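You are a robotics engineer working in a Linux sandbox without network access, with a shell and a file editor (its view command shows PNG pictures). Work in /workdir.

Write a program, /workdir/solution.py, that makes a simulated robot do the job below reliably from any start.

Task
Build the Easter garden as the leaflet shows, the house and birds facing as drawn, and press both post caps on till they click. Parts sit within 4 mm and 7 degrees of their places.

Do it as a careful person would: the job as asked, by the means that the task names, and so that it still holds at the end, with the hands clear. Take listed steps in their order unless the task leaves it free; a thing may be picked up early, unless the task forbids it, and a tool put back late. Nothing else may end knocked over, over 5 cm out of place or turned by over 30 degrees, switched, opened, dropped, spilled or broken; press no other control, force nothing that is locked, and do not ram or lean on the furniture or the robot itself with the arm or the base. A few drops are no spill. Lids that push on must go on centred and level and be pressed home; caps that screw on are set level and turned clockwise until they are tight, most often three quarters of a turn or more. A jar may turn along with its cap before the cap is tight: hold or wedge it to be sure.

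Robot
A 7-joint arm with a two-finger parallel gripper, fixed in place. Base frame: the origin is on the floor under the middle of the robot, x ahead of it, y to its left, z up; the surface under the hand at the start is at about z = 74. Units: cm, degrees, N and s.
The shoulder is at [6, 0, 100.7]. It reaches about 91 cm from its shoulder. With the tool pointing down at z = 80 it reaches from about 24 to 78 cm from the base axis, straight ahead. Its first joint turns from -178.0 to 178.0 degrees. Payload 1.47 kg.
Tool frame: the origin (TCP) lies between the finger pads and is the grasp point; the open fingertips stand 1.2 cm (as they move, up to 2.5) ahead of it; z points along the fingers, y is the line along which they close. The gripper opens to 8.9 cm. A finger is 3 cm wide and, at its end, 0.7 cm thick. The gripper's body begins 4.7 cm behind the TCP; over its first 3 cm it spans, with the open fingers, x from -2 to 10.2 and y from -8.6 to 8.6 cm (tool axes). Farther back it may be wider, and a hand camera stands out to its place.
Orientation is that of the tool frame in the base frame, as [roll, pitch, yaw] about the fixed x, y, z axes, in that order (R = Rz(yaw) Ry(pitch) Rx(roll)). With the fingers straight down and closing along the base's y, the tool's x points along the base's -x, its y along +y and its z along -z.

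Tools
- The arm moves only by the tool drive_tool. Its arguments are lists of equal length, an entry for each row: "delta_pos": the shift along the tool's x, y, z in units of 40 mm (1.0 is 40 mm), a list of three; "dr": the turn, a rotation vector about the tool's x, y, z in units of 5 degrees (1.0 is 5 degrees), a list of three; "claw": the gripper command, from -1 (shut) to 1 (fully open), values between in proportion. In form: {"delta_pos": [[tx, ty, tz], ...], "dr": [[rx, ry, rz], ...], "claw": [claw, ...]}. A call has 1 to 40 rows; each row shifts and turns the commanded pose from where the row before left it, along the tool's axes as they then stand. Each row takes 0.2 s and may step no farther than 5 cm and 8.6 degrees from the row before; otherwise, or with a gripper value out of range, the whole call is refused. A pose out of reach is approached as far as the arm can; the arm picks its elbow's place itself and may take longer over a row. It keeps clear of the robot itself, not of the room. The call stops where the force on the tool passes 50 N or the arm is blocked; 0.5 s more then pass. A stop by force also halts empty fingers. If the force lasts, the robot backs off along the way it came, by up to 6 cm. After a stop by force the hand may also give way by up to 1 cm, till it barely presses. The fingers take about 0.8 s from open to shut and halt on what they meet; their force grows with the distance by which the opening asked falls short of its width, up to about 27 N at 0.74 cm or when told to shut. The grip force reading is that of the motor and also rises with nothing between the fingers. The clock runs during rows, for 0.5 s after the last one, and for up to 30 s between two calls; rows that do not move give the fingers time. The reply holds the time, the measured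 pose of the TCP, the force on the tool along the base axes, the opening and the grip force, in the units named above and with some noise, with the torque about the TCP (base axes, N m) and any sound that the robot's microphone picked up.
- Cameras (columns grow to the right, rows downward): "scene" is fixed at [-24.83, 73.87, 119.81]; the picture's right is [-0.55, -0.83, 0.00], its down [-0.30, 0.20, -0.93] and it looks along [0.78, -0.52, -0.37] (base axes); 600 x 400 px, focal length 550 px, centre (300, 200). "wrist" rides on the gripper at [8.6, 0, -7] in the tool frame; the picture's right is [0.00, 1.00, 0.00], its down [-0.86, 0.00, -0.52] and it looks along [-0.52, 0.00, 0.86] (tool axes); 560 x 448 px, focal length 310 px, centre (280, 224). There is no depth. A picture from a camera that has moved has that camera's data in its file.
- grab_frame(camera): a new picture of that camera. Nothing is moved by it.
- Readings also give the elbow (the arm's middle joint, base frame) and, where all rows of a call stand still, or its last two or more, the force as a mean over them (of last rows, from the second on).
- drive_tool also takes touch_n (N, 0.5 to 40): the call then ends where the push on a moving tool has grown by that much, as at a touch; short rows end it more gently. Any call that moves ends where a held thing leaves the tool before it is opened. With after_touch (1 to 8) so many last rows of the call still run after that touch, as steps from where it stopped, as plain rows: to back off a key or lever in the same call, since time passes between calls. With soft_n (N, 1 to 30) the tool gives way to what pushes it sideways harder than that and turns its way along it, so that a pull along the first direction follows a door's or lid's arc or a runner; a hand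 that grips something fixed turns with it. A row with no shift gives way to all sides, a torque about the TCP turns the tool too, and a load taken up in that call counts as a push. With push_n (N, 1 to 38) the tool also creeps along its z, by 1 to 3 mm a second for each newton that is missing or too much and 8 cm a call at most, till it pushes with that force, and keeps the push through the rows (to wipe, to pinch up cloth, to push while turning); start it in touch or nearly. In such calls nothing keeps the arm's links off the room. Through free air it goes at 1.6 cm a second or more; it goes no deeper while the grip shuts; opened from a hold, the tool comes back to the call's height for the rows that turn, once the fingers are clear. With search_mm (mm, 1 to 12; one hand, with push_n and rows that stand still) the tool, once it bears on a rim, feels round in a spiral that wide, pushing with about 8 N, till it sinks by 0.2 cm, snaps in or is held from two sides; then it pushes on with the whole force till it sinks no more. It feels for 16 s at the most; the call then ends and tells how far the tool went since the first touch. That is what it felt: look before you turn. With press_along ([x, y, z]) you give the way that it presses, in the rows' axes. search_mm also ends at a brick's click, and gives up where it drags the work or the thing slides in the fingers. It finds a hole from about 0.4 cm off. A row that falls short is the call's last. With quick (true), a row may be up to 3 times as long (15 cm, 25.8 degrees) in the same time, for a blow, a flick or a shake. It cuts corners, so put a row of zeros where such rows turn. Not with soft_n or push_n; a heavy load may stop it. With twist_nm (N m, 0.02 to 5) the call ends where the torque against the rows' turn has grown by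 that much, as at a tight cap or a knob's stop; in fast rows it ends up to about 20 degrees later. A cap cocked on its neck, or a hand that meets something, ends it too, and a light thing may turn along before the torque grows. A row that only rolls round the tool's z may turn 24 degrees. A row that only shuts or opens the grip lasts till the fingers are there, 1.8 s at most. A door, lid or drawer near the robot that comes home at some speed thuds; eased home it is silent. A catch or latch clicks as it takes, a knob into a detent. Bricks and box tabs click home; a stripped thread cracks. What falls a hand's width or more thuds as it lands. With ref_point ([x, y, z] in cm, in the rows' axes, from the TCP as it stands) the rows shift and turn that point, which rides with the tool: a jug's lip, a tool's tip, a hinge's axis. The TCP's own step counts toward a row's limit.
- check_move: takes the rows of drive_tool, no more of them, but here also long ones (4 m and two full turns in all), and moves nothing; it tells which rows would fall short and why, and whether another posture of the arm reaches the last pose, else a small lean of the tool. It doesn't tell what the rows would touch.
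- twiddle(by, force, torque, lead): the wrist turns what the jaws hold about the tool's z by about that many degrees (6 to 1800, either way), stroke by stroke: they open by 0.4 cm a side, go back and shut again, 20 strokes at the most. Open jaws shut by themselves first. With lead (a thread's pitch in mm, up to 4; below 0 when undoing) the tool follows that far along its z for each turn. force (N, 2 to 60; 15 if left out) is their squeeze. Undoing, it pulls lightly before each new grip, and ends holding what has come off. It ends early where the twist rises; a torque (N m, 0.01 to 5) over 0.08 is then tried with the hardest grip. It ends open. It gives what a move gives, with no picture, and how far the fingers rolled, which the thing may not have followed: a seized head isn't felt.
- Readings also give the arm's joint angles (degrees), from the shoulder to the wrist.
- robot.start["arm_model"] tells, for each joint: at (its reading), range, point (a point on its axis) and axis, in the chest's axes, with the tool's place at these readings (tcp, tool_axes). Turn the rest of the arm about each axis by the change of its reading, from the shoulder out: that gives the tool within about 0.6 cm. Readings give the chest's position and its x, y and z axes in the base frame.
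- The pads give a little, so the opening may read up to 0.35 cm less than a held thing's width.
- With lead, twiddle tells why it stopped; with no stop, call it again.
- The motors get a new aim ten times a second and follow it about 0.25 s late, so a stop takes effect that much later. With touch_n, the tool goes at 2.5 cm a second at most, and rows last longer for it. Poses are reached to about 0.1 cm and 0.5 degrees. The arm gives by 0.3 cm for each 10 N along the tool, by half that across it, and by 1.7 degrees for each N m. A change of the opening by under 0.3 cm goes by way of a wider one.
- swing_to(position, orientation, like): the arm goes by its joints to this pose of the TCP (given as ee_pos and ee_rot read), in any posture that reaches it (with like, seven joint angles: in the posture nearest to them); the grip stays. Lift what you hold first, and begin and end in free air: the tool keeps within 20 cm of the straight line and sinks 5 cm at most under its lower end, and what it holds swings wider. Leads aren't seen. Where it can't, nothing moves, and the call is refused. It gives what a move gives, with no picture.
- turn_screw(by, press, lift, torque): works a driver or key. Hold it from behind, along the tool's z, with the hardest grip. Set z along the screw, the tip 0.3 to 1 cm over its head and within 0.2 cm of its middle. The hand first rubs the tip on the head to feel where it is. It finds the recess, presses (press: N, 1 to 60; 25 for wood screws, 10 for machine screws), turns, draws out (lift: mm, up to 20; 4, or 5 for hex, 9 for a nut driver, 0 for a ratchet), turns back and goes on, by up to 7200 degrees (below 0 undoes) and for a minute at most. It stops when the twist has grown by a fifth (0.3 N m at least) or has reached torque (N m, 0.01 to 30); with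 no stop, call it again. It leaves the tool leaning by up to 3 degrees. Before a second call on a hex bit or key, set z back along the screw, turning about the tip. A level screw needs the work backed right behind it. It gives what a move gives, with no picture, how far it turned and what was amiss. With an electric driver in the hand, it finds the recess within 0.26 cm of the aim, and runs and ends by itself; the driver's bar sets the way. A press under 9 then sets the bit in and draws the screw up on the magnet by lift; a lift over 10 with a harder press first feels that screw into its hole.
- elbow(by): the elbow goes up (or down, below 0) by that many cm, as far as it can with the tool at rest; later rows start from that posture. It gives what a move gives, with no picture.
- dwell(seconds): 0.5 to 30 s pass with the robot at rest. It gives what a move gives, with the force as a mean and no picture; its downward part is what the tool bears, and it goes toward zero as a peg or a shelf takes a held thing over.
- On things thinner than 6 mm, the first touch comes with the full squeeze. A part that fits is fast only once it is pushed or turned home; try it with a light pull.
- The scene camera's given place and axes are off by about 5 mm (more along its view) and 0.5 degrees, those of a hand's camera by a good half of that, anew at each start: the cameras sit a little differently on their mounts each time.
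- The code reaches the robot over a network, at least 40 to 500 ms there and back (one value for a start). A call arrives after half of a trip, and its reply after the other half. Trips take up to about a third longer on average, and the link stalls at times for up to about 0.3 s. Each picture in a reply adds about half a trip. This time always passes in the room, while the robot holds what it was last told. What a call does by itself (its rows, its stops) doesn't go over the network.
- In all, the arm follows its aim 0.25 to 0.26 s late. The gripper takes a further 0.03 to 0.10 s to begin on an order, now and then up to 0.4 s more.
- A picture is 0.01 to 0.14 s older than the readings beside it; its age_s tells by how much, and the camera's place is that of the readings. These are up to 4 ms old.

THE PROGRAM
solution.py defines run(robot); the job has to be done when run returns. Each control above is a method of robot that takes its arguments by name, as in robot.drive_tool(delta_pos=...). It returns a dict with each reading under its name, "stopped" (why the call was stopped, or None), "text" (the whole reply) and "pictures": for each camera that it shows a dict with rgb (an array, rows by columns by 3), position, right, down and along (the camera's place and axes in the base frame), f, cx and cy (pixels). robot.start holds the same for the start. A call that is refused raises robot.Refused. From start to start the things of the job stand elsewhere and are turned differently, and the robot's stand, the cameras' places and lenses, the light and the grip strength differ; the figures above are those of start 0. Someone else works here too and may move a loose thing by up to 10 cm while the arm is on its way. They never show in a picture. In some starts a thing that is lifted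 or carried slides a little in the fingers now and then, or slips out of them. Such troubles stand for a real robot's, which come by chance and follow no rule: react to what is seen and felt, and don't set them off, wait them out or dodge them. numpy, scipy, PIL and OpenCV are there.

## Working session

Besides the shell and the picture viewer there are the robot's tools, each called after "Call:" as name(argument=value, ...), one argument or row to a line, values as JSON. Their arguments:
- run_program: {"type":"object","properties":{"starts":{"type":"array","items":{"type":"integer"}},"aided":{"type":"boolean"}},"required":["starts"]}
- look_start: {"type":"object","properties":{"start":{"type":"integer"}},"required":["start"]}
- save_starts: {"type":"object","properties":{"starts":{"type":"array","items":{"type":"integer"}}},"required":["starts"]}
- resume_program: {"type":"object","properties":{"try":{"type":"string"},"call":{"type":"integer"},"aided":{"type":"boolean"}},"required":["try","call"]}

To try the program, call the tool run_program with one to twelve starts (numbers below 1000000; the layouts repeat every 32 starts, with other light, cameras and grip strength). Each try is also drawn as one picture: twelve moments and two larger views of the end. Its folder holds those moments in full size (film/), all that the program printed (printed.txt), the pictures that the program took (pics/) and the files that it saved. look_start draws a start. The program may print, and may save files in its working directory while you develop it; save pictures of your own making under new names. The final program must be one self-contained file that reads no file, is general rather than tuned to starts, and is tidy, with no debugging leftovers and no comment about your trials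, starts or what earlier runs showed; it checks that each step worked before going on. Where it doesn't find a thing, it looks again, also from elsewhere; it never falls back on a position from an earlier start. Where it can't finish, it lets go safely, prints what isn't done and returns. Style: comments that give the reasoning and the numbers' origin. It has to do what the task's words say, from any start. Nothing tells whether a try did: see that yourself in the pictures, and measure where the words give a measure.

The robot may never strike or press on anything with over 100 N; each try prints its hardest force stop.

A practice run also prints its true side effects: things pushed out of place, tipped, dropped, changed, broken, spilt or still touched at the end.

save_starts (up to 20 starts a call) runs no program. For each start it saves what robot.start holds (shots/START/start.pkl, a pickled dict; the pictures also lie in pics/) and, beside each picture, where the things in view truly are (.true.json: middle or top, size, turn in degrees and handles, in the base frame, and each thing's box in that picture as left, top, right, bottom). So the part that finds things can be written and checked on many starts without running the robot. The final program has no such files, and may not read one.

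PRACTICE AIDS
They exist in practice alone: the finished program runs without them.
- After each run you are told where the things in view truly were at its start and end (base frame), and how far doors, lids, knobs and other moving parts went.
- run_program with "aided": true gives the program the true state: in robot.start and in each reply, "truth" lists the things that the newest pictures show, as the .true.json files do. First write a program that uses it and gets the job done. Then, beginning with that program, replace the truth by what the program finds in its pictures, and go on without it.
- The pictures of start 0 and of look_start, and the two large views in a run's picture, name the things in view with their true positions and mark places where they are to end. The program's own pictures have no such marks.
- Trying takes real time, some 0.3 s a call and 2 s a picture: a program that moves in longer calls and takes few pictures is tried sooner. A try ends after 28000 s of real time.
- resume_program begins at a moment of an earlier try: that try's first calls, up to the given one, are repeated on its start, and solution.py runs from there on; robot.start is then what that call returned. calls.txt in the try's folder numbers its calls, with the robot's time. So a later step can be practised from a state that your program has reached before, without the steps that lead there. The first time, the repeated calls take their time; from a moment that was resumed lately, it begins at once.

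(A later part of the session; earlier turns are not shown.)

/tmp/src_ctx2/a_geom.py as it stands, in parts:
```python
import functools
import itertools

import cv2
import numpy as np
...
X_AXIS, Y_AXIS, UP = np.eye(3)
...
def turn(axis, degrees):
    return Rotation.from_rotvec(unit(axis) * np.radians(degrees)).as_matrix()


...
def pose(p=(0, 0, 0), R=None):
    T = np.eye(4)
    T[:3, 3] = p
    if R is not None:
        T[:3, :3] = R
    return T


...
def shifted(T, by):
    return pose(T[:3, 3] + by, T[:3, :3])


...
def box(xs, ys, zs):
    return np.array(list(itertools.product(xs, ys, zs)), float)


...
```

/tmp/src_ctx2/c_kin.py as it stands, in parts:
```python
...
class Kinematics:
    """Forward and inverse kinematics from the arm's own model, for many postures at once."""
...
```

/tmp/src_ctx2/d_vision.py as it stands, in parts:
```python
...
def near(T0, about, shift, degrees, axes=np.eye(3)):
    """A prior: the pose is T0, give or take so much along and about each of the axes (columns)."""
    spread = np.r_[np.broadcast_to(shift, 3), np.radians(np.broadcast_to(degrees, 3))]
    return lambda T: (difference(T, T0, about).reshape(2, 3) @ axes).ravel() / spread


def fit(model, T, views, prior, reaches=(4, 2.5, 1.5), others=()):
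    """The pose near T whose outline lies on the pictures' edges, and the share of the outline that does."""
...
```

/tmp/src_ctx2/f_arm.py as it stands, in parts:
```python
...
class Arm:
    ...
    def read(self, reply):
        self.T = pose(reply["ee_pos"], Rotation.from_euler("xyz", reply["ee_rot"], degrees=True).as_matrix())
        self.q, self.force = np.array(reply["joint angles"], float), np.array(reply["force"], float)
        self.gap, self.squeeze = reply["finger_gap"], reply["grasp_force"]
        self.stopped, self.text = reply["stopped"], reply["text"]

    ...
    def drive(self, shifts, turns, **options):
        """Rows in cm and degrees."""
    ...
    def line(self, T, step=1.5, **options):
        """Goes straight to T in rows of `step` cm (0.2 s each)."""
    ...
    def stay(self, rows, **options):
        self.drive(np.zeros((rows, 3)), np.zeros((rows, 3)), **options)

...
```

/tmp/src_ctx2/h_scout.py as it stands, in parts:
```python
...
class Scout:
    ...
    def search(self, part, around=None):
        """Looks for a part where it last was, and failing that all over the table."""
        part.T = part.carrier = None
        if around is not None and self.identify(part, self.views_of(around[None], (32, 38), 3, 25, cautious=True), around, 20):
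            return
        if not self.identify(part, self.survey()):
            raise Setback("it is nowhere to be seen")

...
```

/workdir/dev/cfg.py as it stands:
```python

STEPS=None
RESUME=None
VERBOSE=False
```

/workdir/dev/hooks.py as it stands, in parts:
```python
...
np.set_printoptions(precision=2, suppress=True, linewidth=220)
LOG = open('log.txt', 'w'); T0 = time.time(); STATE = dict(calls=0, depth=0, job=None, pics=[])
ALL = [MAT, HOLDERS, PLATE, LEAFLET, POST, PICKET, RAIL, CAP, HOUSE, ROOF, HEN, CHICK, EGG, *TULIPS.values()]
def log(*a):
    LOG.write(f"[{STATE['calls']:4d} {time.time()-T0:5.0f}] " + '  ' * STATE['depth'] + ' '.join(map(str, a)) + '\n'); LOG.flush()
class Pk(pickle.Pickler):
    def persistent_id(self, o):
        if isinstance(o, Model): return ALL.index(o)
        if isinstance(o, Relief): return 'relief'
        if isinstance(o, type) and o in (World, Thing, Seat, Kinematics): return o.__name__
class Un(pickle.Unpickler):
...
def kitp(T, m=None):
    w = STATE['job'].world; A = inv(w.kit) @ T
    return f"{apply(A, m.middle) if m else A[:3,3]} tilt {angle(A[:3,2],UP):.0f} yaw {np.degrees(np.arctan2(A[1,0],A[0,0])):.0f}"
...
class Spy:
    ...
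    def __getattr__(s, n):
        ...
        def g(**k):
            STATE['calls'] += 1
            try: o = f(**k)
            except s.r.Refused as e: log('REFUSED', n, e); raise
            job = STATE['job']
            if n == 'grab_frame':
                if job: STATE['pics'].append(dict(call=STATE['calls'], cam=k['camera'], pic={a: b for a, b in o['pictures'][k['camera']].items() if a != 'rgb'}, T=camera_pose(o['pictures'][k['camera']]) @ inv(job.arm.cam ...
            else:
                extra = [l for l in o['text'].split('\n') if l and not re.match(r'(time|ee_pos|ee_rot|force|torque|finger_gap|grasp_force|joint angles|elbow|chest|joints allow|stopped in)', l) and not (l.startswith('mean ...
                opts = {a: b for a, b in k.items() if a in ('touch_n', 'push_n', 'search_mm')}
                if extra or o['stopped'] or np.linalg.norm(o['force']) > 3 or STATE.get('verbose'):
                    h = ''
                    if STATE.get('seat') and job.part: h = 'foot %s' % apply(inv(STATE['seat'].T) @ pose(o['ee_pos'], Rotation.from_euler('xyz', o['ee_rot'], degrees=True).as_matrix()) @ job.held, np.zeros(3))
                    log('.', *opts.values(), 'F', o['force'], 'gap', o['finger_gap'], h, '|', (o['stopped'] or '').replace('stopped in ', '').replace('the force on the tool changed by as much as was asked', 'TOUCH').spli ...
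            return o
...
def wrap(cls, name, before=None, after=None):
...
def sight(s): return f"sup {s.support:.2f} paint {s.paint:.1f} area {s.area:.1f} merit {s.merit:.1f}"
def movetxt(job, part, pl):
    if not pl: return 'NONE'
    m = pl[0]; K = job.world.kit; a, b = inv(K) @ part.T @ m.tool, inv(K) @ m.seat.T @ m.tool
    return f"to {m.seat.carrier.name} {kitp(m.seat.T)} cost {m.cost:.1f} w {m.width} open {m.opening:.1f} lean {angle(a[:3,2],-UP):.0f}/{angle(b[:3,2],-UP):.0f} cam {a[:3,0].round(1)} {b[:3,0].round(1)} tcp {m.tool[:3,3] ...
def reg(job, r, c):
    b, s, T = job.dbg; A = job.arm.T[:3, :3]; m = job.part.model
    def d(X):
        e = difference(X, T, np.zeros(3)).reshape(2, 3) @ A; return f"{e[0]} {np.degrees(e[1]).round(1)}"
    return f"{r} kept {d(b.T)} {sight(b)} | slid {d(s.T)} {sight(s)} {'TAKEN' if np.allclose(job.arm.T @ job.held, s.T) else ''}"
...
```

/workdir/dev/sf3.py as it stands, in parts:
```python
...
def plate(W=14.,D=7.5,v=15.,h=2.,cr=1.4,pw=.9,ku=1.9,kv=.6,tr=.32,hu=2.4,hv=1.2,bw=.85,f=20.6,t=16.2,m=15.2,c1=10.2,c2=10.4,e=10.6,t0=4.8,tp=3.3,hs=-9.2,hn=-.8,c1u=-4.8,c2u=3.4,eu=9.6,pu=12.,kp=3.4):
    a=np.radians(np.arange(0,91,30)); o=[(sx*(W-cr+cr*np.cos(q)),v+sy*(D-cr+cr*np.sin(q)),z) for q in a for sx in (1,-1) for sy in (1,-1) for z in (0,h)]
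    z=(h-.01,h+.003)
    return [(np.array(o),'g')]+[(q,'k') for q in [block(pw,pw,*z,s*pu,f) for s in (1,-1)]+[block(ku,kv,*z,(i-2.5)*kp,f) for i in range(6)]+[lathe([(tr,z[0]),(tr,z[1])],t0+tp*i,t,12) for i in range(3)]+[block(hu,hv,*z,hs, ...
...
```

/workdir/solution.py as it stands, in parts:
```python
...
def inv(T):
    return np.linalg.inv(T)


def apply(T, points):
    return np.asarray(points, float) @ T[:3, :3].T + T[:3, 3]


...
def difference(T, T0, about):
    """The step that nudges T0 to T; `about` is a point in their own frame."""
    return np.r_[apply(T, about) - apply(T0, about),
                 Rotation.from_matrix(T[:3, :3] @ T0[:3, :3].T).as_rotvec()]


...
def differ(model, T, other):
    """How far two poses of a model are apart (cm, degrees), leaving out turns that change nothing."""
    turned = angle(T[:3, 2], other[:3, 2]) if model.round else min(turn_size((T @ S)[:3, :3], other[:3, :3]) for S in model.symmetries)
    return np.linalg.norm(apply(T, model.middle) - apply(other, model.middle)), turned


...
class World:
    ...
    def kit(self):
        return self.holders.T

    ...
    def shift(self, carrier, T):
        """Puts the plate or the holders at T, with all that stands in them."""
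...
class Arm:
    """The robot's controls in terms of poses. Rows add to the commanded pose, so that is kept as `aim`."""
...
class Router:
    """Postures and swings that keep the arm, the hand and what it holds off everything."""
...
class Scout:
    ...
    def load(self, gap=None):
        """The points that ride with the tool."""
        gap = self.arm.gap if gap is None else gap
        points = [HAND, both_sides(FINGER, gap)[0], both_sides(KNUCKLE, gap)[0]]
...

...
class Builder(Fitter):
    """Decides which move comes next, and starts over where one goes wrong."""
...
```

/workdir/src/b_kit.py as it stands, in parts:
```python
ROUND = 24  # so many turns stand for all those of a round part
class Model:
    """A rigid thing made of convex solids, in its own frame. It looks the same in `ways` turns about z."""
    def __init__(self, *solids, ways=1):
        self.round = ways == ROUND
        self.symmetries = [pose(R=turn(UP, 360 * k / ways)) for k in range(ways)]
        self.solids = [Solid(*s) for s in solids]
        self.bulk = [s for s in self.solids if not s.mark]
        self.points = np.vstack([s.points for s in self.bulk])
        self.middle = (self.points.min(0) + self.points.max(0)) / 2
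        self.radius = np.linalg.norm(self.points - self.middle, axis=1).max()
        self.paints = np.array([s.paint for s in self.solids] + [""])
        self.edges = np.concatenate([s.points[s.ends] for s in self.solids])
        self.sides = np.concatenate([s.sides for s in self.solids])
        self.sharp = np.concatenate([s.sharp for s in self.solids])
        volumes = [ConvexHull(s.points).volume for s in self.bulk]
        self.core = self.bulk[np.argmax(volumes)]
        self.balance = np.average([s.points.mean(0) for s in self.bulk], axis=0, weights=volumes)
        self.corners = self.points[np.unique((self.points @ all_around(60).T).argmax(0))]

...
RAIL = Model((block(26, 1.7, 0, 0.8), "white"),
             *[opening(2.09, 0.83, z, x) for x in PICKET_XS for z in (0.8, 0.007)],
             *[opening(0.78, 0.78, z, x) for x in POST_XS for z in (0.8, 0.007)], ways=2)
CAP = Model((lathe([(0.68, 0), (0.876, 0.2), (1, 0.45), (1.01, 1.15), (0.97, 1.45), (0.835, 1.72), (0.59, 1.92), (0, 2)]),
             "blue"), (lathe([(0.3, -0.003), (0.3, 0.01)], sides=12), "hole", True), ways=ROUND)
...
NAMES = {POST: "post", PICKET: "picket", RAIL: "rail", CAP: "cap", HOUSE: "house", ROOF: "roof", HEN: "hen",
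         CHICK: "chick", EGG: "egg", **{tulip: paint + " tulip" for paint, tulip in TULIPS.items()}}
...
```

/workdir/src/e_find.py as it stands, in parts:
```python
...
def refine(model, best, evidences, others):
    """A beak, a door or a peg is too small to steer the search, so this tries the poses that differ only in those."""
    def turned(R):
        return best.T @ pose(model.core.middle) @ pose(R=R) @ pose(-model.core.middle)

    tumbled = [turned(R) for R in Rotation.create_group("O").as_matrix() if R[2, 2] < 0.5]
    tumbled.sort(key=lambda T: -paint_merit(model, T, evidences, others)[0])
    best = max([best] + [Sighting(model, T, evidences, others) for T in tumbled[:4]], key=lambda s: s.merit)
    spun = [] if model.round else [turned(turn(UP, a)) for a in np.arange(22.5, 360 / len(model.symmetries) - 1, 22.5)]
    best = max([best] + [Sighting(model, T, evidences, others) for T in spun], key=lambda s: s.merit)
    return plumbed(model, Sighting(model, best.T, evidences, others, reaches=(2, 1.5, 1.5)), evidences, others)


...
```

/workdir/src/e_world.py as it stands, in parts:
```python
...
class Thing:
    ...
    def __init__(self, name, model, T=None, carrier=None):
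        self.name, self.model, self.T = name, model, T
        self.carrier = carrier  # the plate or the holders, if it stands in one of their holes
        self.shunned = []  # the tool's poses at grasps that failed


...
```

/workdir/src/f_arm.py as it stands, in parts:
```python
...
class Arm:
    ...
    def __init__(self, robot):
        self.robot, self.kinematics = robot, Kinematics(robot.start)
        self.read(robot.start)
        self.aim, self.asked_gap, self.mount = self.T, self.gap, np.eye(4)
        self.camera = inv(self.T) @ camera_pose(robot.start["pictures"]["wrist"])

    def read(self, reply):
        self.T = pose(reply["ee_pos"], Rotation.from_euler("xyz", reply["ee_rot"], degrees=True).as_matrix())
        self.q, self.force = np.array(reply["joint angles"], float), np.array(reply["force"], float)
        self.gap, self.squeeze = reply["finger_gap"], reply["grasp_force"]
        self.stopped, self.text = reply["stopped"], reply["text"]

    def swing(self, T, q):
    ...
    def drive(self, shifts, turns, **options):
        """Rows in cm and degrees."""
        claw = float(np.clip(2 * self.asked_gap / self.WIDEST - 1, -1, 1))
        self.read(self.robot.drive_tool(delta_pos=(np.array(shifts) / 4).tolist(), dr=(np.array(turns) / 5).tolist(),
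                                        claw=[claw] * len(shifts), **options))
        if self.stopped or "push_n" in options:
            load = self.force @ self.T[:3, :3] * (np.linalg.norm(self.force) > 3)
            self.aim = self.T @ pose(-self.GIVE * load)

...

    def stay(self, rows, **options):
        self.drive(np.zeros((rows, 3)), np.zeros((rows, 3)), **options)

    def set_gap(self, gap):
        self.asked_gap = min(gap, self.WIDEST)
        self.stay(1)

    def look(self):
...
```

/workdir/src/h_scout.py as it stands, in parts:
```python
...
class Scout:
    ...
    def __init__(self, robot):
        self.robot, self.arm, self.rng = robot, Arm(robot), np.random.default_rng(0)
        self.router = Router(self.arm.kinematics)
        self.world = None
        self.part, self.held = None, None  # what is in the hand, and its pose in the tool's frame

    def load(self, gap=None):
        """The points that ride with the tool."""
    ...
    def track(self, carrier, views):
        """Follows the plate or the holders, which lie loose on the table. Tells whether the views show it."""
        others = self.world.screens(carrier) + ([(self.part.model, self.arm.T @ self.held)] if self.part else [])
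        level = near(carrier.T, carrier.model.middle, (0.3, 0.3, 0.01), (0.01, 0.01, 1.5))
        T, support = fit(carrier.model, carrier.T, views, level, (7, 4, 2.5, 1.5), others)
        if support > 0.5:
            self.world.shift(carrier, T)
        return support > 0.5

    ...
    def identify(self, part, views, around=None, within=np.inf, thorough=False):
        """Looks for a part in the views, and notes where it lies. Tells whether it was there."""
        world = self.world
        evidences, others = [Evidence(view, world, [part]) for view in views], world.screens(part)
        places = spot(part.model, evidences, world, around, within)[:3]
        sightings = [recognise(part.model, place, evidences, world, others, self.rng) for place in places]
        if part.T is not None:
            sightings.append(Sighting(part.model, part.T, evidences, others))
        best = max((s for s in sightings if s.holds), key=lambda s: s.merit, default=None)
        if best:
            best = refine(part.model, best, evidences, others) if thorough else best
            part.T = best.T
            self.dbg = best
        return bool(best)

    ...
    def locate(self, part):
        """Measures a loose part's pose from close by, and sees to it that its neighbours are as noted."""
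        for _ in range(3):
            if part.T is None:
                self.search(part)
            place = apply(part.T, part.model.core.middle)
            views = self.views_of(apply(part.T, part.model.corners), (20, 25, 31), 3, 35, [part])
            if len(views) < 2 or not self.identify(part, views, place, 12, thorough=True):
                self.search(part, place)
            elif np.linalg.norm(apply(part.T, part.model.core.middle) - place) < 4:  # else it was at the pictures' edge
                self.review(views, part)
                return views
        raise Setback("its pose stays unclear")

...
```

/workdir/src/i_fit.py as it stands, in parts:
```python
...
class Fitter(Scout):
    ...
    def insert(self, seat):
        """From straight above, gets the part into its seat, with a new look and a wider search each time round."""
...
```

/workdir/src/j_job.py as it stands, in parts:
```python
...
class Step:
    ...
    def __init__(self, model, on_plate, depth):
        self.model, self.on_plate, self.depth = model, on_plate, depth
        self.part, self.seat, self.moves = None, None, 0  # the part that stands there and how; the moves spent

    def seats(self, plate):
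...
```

```bash
cd /workdir && cat > dev/ed.py <<'EOF'
def sub(f, a, b, n=1):
    p='/workdir/src/'+f; s=open(p).read()
    assert s.count(a)>=1, (f, a[:60])
    assert n is None or s.count(a)==n, (f, a[:60], s.count(a))
    open(p,'w').write(s.replace(a,b))
EOF
cat > /tmp/p.py <<'EOF'
import sys; sys.path.insert(0,'/workdir/dev')
from ed import sub
sub('a_geom.py','import itertools\n','import itertools\nimport re\n')
sub('a_geom.py','        self.round = ways == ROUND\n','        self.ways, self.round = ways, ways == ROUND\n')
sub('e_find.py','360 / len(model.symmetries) - 1','360 / model.ways - 1')
sub('b_kit.py','CAP = Model(','RAIL.symmetries += [S @ pose((0, 0, 0.8), turn(X_AXIS, 180)) for S in RAIL.symmetries]  # either side may be up\nCAP = Model(')
sub('f_arm.py','        self.robot, self.kinematics = robot, Kinematics(robot.start)\n','        self.robot, self.kinematics = robot, Kinematics(robot.start)\n        self.clicks = 0  # heard so far\n')
sub('f_arm.py','''        self.gap, self.squeeze = reply["finger_gap"], reply["grasp_force"]
        self.stopped, self.text = reply["stopped"], reply["text"]
''','''        self.gap, self.stopped = reply["finger_gap"], reply["stopped"]
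        self.clicks += bool(re.search("heard:.*(snap|click)", reply["text"]))
''')
sub('f_arm.py','if self.stopped or "push_n" in options:','if self.stopped:')
sub('f_arm.py','''    def stay(self, rows, **options):
        self.drive(np.zeros((rows, 3)), np.zeros((rows, 3)), **options)
''','''    def rise(self, height, step=1.5, **options):
        self.line(shifted(self.aim, height * UP), step, **options)
''')
sub('f_arm.py','        self.stay(1)\n','        self.line(self.aim)\n')
sub('e_world.py','        self.shunned = []','        self.lost_at = None  # where it left the fingers\n        self.shunned = []')
sub('h_scout.py','''        self.part, self.held = None, None  # what is in the hand, and its pose in the tool's frame
''','''        self.part, self.held = None, None  # what is in the hand, and its pose in the tool's frame
        self.lay, self.grip = None, None  # its pose before it was lifted, and the fingers' gap on it
''')
sub('h_scout.py','''        level = near(carrier.T, carrier.model.middle, (0.3, 0.3, 0.01), (0.01, 0.01, 1.5))
        T, support = fit(carrier.model, carrier.T, views, level, (7, 4, 2.5, 1.5), others)
''','''
        def fitted(T):
            level = near(T, carrier.model.middle, (0.3, 0.3, 0.01), (0.01, 0.01, 1.5))
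            return fit(carrier.model, T, views, level, (7, 4, 2.5, 1.5), others)

        T, support = fitted(carrier.T)
        if support < 0.6:
            T, support = max((fitted(shifted(carrier.T, by)) for by in box((-0.7, 0, 0.7), (-0.7, 0, 0.7), (0,))), key=lambda f: f[1])
''')
sub('h_scout.py','''Tells whether it was there."""''','''Gives the sighting, if there is one."""''')
sub('h_scout.py','''            self.dbg = best
        return bool(best)''','''        return best''')
sub('h_scout.py','''                self.search(part)
            place''','''                self.search(part, part.lost_at)
            place''')
sub('j_job.py','''        self.part, self.seat, self.moves = None, None, 0  # the part that stands there and how; the moves spent
''','''        self.part, self.seat = None, None  # the part that goes there, and how it stands once it does
        self.moves, self.clicks = 0, 0  # the moves spent on it, and the clicks heard before the first
''')
EOF
python3 /tmp/p.py && grep -n "symmetries" src/*.py && grep -rn "heard" runs/011*/log.txt | head -8
```

```text
  File "/tmp/p.py", line 4, in <module>
    sub('a_geom.py','        self.round = ways == ROUND\n','        self.ways, self.round = ways, ways == ROUND\n')
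    ~~~^^^^^^^^^^^^^^^^^^^^^^^^^^^^^^^^^^^^^^^^^^^^^^^^^^^^^^^^^^^^^^^^^^^^^^^^^^^^^^^^^^^^^^^^^^^^^^^^^^^^^^^^^^^^
  File "/workdir/dev/ed.py", line 3, in sub
    assert s.count(a)>=1, (f, a[:60])
           ^^^^^^^^^^^^^
AssertionError: ('a_geom.py', '        self.round = ways == ROUND\n')
```

```bash
cd /workdir && grep -n "ROUND" src/a_geom.py | cat -A | head; sed -n 1,5p src/a_geom.py; sed -n 110,147p src/a_geom.py; wc -l src/a_geom.py; grep -n "class Model" src/*.py
```

```text
import functools
import itertools
import re

import cv2
            t = -(self.planes[:, :3] @ origin + self.planes[:, 3]).astype(np.float32) / slope
            enter = np.where(slope < 0, t, -np.inf).max(1)
            leave = np.where(slope > 0, t, np.inf).min(1)
            depth[near] = np.where((enter < leave) & (enter > 0), enter, np.inf)
        return depth


def box(xs, ys, zs):
    return np.array(list(itertools.product(xs, ys, zs)), float)


def block(wide, deep, z0, z1, x=0.0, y=0.0):
    return box((x - wide / 2, x + wide / 2), (y - deep / 2, y + deep / 2), (z0, z1))


def prism(outline_xz, y0, y1):
    return np.array([(x, y, z) for x, z in outline_xz for y in (y0, y1)], float)


def lathe(profile, x=0.0, y=0.0, sides=20):
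    """A turned shape from (radius, z) pairs; the corners stand out by as much as the flats fall short."""
    a = np.arange(sides) * 2 * np.pi / sides
    grow = 2 / (1 + np.cos(np.pi / sides))
    return np.array([(x + grow * r * np.cos(t), y + grow * r * np.sin(t), z)
                     for r, z in profile for t in (a if r > 1e-6 else a[:1])])


def ball(middle, radii, pitch=0.0, sides=20):
    a = np.linspace(0, np.pi, sides // 2 + 1)
    grow = 2 / (1 + np.cos(np.pi / sides))
    round_ = grow * lathe(zip(np.sin(a), np.cos(a)), sides=sides)
    return (round_ * radii) @ turn(Y_AXIS, pitch).T + middle


def cast(solids, origin, rays):
    """For each ray the distance to the first solid and that solid's index (-1 for none)."""
    depths = np.array([s.hit(origin, rays) for s in solids])
    depth = depths.min(0)
148 src/a_geom.py
src/b_kit.py:6:class Model:
```

```bash
cd /workdir && sed -i "/import itertools/d; s/sub('a_geom.py','        self.round/sub('b_kit.py','        self.round/" /tmp/p.py && python3 /tmp/p.py && grep -n "symmetries" src/*.py; grep -rn "heard" runs/011*/log.txt | head -8; head -8 src/b_kit.py; nproc; free -g
```

```text
src/b_kit.py:11:        self.symmetries = [pose(R=turn(UP, 360 * k / ways)) for k in range(ways)]
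src/b_kit.py:133:RAIL.symmetries += [S @ pose((0, 0, 0.8), turn(X_AXIS, 180)) for S in RAIL.symmetries]  # either side may be up
src/e_find.py:211:    turned = angle(T[:3, 2], other[:3, 2]) if model.round else min(turn_size((T @ S)[:3, :3], other[:3, :3]) for S in model.symmetries)
src/j_job.py:16:        return [Seat(plate, self.on_plate @ S, self.depth) for S in self.model.symmetries]
169:[ 331   500]     . 14.0 F [0.8, -0.4, 0.5] gap 1.93 foot [-0.04 -0.02 -0.09] | row 14: TOUCH | heard: snap
199:[ 399   662]     . 35 F [-2.9, 4.0, 30.8] gap 0.0  |  | heard: snap


ROUND = 24  # so many turns stand for all those of a round part


class Model:
    """A rigid thing made of convex solids, in its own frame. It looks the same in `ways` turns about z."""

2
               total        used        free      shared  buff/cache   available
Mem:               3           0           3           0           0           3
Swap:              0           0           0
```

```bash
cd /workdir && cp dev/hooks.py dev/old/hooks_ctx2.py && python3 - <<'EOF'
s=open('dev/hooks.py').read()
head=s[:s.index('def reg(job, r, c):')]
head=head.replace("o in (World, Thing, Seat, Kinematics)","o in (World, Thing, Seat, Kinematics, Step)")
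head=head.replace("LOG = open('log.txt', 'w')","LOG = open(globals().get('LOGNAME', 'log.txt'), 'w')")
head=head.replace("""h = 'foot %s' % apply(inv(STATE['seat'].T) @ pose(o['ee_pos'], Rotation.from_euler('xyz', o['ee_rot'], degrees=True).as_matrix()) @ job.held, np.zeros(3))""",
"""
                        F = inv(STATE['seat'].T) @ pose(o['ee_pos'], Rotation.from_euler('xyz', o['ee_rot'], degrees=True).as_matrix()) @ job.held
                        h = 'foot %s %.1f' % (F[:3, 3], np.degrees(np.arctan2(F[1, 0], F[0, 0])))""")
tail='''def reg_before(job, c): STATE['washeld'] = job.held
def reg(job, r, c):
    H, H0 = job.held, STATE['washeld']; e = difference(H, H0, np.zeros(3))
    return f"{r} foot moved {e[:3]} turn(tool) {np.degrees(e[3:]).round(1)} spin {np.degrees(e[3:]) @ H0[:3,2]:.1f}"
def save_state(job, name):
    with open(name, 'wb') as f:
        Pk(f).dump(dict(calls=STATE['calls'], world=job.world, steps=job.steps, clicks=job.arm.clicks, kin=job.arm.kinematics, mount=job.arm.mount, camera=job.arm.camera, aim=job.arm.aim, asked=job.arm.asked_gap, q=job.arm.q))
    pickle.dump(STATE['pics'], open('pics.pkl', 'wb'))
def step_before(job, step):
    if not STATE.get('mock'): save_state(job, f"state{STATE['calls']:04d}.pkl")
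    return f"==== {step.index} {NAMES[step.model]} move {step.moves}"
def ins_before(job, seat): STATE['seat'] = seat; STATE['verbose'] = VERBOSE
def ins_after(job, r, seat): STATE['seat'] = None; STATE['verbose'] = False
def track_before(job, c, v): STATE['was'] = c.T
def track_after(job, r, c, v):
    e = difference(c.T, STATE['was'], c.model.middle)
    if not r or np.abs(e[:2]).max() > 0.06 or abs(e[5]) > 0.004: return f"{c.name} {r} {e[:2]} {np.degrees(e[5]):.2f}"
def sink_before(job, seat):
    F = inv(seat.T) @ job.arm.T @ job.held; A = inv(seat.T) @ job.arm.aim @ job.held
    STATE['hover'] = f"aim {A[:2,3]} {np.degrees(np.arctan2(A[1,0],A[0,0])):.1f} hover {F[:3,3]}"
def sink_after(job, r, seat):
    F = inv(seat.T) @ job.arm.T @ job.held
    return f"{STATE['hover']} end {F[:3,3]} {np.degrees(np.arctan2(F[1,0],F[0,0])):.1f} F {job.arm.force}"
_steps = leaflet_steps
def leaflet_steps():
    s = _steps()
    for k, x in enumerate(s): x.index = k
    return [s[k] for k in STEPS] if STEPS is not None else s
def hook_all():
    wrap(Builder, 'work_on', step_before)
    wrap(Builder, 'plan', None, lambda j, r, p, s: movetxt(j, p, r))
    wrap(Builder, 'plan_aside', None, lambda j, r, p: movetxt(j, p, r))
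    wrap(Builder, 'clear_away', lambda j, p: p.name)
    wrap(Builder, 'make_room', lambda j, p, s: p.name)
    wrap(Builder, 'inspect', lambda j: 'all')
    wrap(Builder, 'recover', lambda j: 'holding' if j.part else None)
    wrap(Scout, 'identify', None, lambda j, r, p, *a, **k: f"{p.name} " + (kitp(p.T, p.model) + ' ' + sight(r) if r else 'NONE'))
    wrap(Scout, 'search', lambda j, p, *a: p.name)
    wrap(Scout, 'track', track_before, track_after)
    wrap(Scout, 'get_bearings', None, lambda j, r: f"kit {j.world.kit[:3,3]} mount {j.arm.mount[:3,3]} leaflet {kitp(j.world.leaflet.T)}")
    wrap(Fitter, 'pick', None, lambda j, r, p, m, v: f"gap {j.arm.gap} of {m.width} off {(j.held @ m.tool)[:3,3]}")
    wrap(Fitter, 'last_look', lambda j, p, v: STATE.update(wasp=p.T), lambda j, r, p, v: f"{difference(p.T, STATE['wasp'], p.model.middle)[:3]}")
    wrap(Fitter, 'regard', reg_before, reg)
    wrap(Fitter, 'replan', lambda j, *a: 'now')
    wrap(Fitter, 'insert', ins_before, ins_after)
    wrap(Fitter, 'sink', sink_before, sink_after)
    wrap(Fitter, 'held_sideways', None, lambda j, r: str(r))
    wrap(Fitter, 'standing', None, lambda j, r, p, s, v: f"{p.name} {r if r is None else round(r,2)} n{len(v)} {difference(p.T, s.T, p.model.middle)[:3]} turn {differ(p.model, p.T, s.T)[1]:.1f}")
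    wrap(Fitter, 'press', lambda j, p, f: f"{p.name} {f}")
def load_job(robot, path):
    st = Un(open(path, 'rb')).load(); job = Builder.__new__(Builder); arm = Arm.__new__(Arm)
    arm.robot, arm.kinematics, arm.mount, arm.camera, arm.aim, arm.asked_gap, arm.clicks = robot, st['kin'], st['mount'], st['camera'], st['aim'], st['asked'], 0
    arm.read(robot.start); arm.clicks = st.get('clicks', 0)
    job.robot, job.arm, job.rng, job.router, job.world, job.part, job.held = robot, arm, np.random.default_rng(0), Router(arm.kinematics), st['world'], None, None
    for t in job.world.parts: t.__dict__.setdefault('lost_at', None)
    job.world.shift(job.world.plate, job.world.plate.T); STATE.update(job=job, calls=st['calls'])
    old = {s.index: s for s in st.get('steps', [])}
    job.steps = [old.get(s.index, s) for s in leaflet_steps()]
    job.get_bearings = lambda: None
    return job
_run, _Builder = run, Builder
def run(robot):
    spy = Spy(robot); hook_all()
    if 'extra_hooks' in globals(): extra_hooks()
    def make(robot):
        STATE['job'] = load_job(spy, RESUME) if RESUME else _Builder(spy)
        return STATE['job']
    try:
        job = make(spy); real = globals()['Builder']; globals()['Builder'] = type('B', (), dict(__new__=lambda c, r: job)); 
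        try: _run(spy)
        finally: globals()['Builder'] = real
    except Exception: log(traceback.format_exc()); print(traceback.format_exc()[-600:])
    pickle.dump(STATE['pics'], open('pics.pkl', 'wb')); log('end')
'''
open('dev/hooks.py','w').write(head+tail)
EOF
cat > dev/mk.sh <<'EOF'
#!/bin/bash
# mk.sh [STEPS] [RESUME] [VERBOSE] [extra.py]
cd /workdir; printf '\nSTEPS=%s\nRESUME=%s\nVERBOSE=%s\n' "${1:-None}" "${2:-None}" "${3:-False}" > dev/cfg.py
cat src/*.py dev/cfg.py dev/hooks.py $4 > solution.py; python3 -m py_compile solution.py
EOF
dev/mk.sh "[17,18,19]" None True; sed -n 20,50p dev/hooks.py; python3 -c "
import json;print(json.load(open('start0/pics/000_wrist.json')))"
```

```text
def snap(job):
    w = job.world
    return None if w is None else dict(things=[(t.name, ALL.index(t.model), t.T, None if t.carrier is None else t.carrier.name) for t in (w.mat, w.holders, w.plate, w.leaflet, *w.parts)],
                                       tint=w.tint, held=job.held if job.part else None, part=job.part and w.parts.index(job.part))
class Spy:
    def __init__(s, r): s.r = r; s.start = r.start; s.Refused = r.Refused
    def __getattr__(s, n):
        f = getattr(s.r, n)
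        def g(**k):
            STATE['calls'] += 1
            try: o = f(**k)
            except s.r.Refused as e: log('REFUSED', n, e); raise
            job = STATE['job']
            if n == 'grab_frame':
                if job: STATE['pics'].append(dict(call=STATE['calls'], cam=k['camera'], pic={a: b for a, b in o['pictures'][k['camera']].items() if a != 'rgb'}, T=camera_pose(o['pictures'][k['camera']]) @ inv(job.arm.camera), gap=job.arm.gap, mount=job.arm.mount.copy(), snap=snap(job), truth=o.get('truth')))
            else:
                extra = [l for l in o['text'].split('\n') if l and not re.match(r'(time|ee_pos|ee_rot|force|torque|finger_gap|grasp_force|joint angles|elbow|chest|joints allow|stopped in)', l) and not (l.startswith('mean force') and 'push_n' not in k)]
                opts = {a: b for a, b in k.items() if a in ('touch_n', 'push_n', 'search_mm')}
                if extra or o['stopped'] or np.linalg.norm(o['force']) > 3 or STATE.get('verbose'):
                    h = ''
                    if STATE.get('seat') and job.part: 
                        F = inv(STATE['seat'].T) @ pose(o['ee_pos'], Rotation.from_euler('xyz', o['ee_rot'], degrees=True).as_matrix()) @ job.held
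                        h = 'foot %s %.1f' % (F[:3, 3], np.degrees(np.arctan2(F[1, 0], F[0, 0])))
                    log('.', *opts.values(), 'F', o['force'], 'gap', o['finger_gap'], h, '|', (o['stopped'] or '').replace('stopped in ', '').replace('the force on the tool changed by as much as was asked', 'TOUCH').split(';')[0][:90], '|', ' '.join(extra)[:200])
            return o
        return g
def wrap(cls, name, before=None, after=None):
    f = getattr(cls, name)
    def g(self, *a, **k):
        if before:
            t = before(self, *a, **k)
{'position': [23.13, 25.26, 107.6], 'right': [-0.0018, 1.0, 0.0005], 'down': [0.8559, 0.0012, 0.5172], 'along': [0.5172, 0.0014, -0.8559], 'f': 310.3, 'cx': 280.0, 'cy': 224.0, 'age_s': 0.039}
```

```bash
cd /workdir && dev/mk.sh "[13,16,17,18,19]" None True
```

```text
(no output)
```

Call:
run_program(
  starts=[10,2],
)

```text
start 10: the program ran to its end; ended at 824 s after 523 calls; force stops 0; side effects: none; picture: runs/014_start10/film.png
truly, at the start (base frame, cm): fence picket middle [52.0, 18.5, 78.6], turned -90.0 degrees; fence picket middle [52.0, 13.5, 78.6], turned -90.0 degrees; fence picket middle [52.0, 8.5, 78.6], turned -90.0 degrees; fence picket middle [45.0, 18.5, 78.6], turned -90.0 degrees; fence picket middle [45.0, 13.5, 78.6], turned -90.0 degrees; fence picket middle [45.0, 8.5, 78.6], turned -90.0 degrees; fence post middle [37.5, 16.0, 78.0], turned -90.0 degrees; fence post middle [37.5, 9.5, 78.0], turned -90.0 degrees; fence rail middle [31.0, -12.0, 75.8], turned -90.0 degrees; hen house middle [30.5, -44.0, 78.0], turned 169.0 degrees; hen house roof middle [40.5, -48.3, 76.0], turned -180.0 degrees; wooden tulip middle [48.9, -51.1, 75.0], turned 36.0 degrees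; wooden tulip middle [49.7, -41.1, 75.3], turned -19.0 degrees; wooden tulip middle [38.7, -38.7, 75.3], turned 100.0 degrees; wooden hen middle [25.6, -16.7, 77.7], turned 0.0 degrees; peg chick middle [30.0, -50.2, 77.3], turned 20.0 degrees
truly, at the end (base frame, cm): fence picket middle [52.0, 18.5, 78.6], turned -90.0 degrees; fence picket middle [52.0, 13.5, 78.6], turned -90.0 degrees; fence picket middle [52.0, 8.5, 78.6], turned -90.0 degrees; fence picket middle [45.0, 18.5, 78.6], turned -90.0 degrees; fence picket middle [45.0, 13.5, 78.6], turned -90.0 degrees; fence picket middle [45.0, 8.5, 78.6], turned -90.0 degrees; fence post middle [37.5, 16.0, 78.0], turned -90.0 degrees; fence post middle [37.5, 9.5, 78.0], turned -90.0 degrees; fence rail middle [31.0, -12.0, 75.8], turned -90.0 degrees; hen house middle [30.5, -44.0, 78.0], turned 169.0 degrees; hen house roof middle [40.5, -48.3, 76.0], turned -180.0 degrees; wooden tulip middle [47.2, -16.8, 79.0], turned -102.0 degrees; wooden tulip middle [49.7, -41.1, 75.3], turned -19.0 degrees; wooden tulip middle [38.7, -38.7, 75.3], turned 100.0 degrees; wooden hen middle [46.2, -11.4, 78.6], turned -91.0 degrees; peg chick middle [41.2, -15.4, 78.2], turned -89.0 degrees
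The chick: no way there.
The chick: it didn't go in.
The chick: it didn't go in.
The chick: it sits too badly in the fingers.
The chick: it sits too badly in the fingers.
The chick: it didn't go in.
The garden is built, and both caps have clicked.

start 2: the program ran to its end; ended at 183 s after 75 calls; force stops 0; side effects: none; picture: runs/014_start2/film.png
truly, at the start (base frame, cm): fence picket middle [23.7, 64.0, 78.6], turned -45.0 degrees; fence picket middle [27.2, 60.5, 78.6], turned -45.0 degrees; fence picket middle [30.8, 56.9, 78.6], turned -45.0 degrees; fence picket middle [18.7, 59.0, 78.6], turned -45.0 degrees; fence picket middle [22.3, 55.5, 78.6], turned -45.0 degrees; fence picket middle [25.8, 52.0, 78.6], turned -45.0 degrees; fence post middle [15.2, 52.0, 78.0], turned -45.0 degrees; fence post middle [19.8, 47.4, 78.0], turned -45.0 degrees; fence rail middle [30.4, 27.6, 75.8], turned -45.0 degrees; hen house middle [47.6, 18.5, 78.0], turned 132.0 degrees; hen house roof middle [46.6, 5.4, 76.0], turned -108.0 degrees; wooden tulip middle [37.1, 25.3, 75.3], turned -147.0 degrees; wooden tulip middle [70.8, 7.3, 74.7], turned 156.0 degrees; wooden tulip middle [73.5, 15.8, 75.1], turned -138.0 degrees; wooden hen middle [77.3, 31.3, 77.1], turned -178.0 degrees; peg chick middle [70.2, 26.8, 76.7], turned 144.0 degrees
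truly, at the end (base frame, cm): fence picket middle [23.7, 64.0, 78.6], turned -45.0 degrees; fence picket middle [27.2, 60.5, 78.6], turned -45.0 degrees; fence picket middle [30.8, 56.9, 78.6], turned -45.0 degrees; fence picket middle [18.7, 59.0, 78.6], turned -45.0 degrees; fence picket middle [22.3, 55.5, 78.6], turned -45.0 degrees; fence picket middle [25.8, 52.0, 78.6], turned -45.0 degrees; fence post middle [15.2, 52.0, 78.0], turned -45.0 degrees; fence post middle [19.8, 47.4, 78.0], turned -45.0 degrees; fence rail middle [30.5, 27.5, 75.8], turned -45.0 degrees; hen house middle [47.6, 18.5, 78.0], turned 132.0 degrees; hen house roof middle [46.6, 5.4, 76.0], turned -108.0 degrees; wooden tulip middle [45.2, 35.6, 79.0], turned -94.0 degrees; wooden tulip middle [70.8, 7.3, 74.7], turned 156.0 degrees; wooden tulip middle [73.5, 15.8, 75.1], turned -138.0 degrees; wooden hen middle [77.3, 31.3, 77.1], turned -178.0 degrees; peg chick middle [70.2, 26.8, 76.7], turned 144.0 degrees
The hen: no way there.
The hen: no way there.
The hen: no way there.
The hen: no way there.
The hen: no way there.
The hen: no way there.
The hen: no way there.
The hen: no way there.
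The hen: no way there.
The hen: no way there.
Not done: hen, chick, chick, egg.
```

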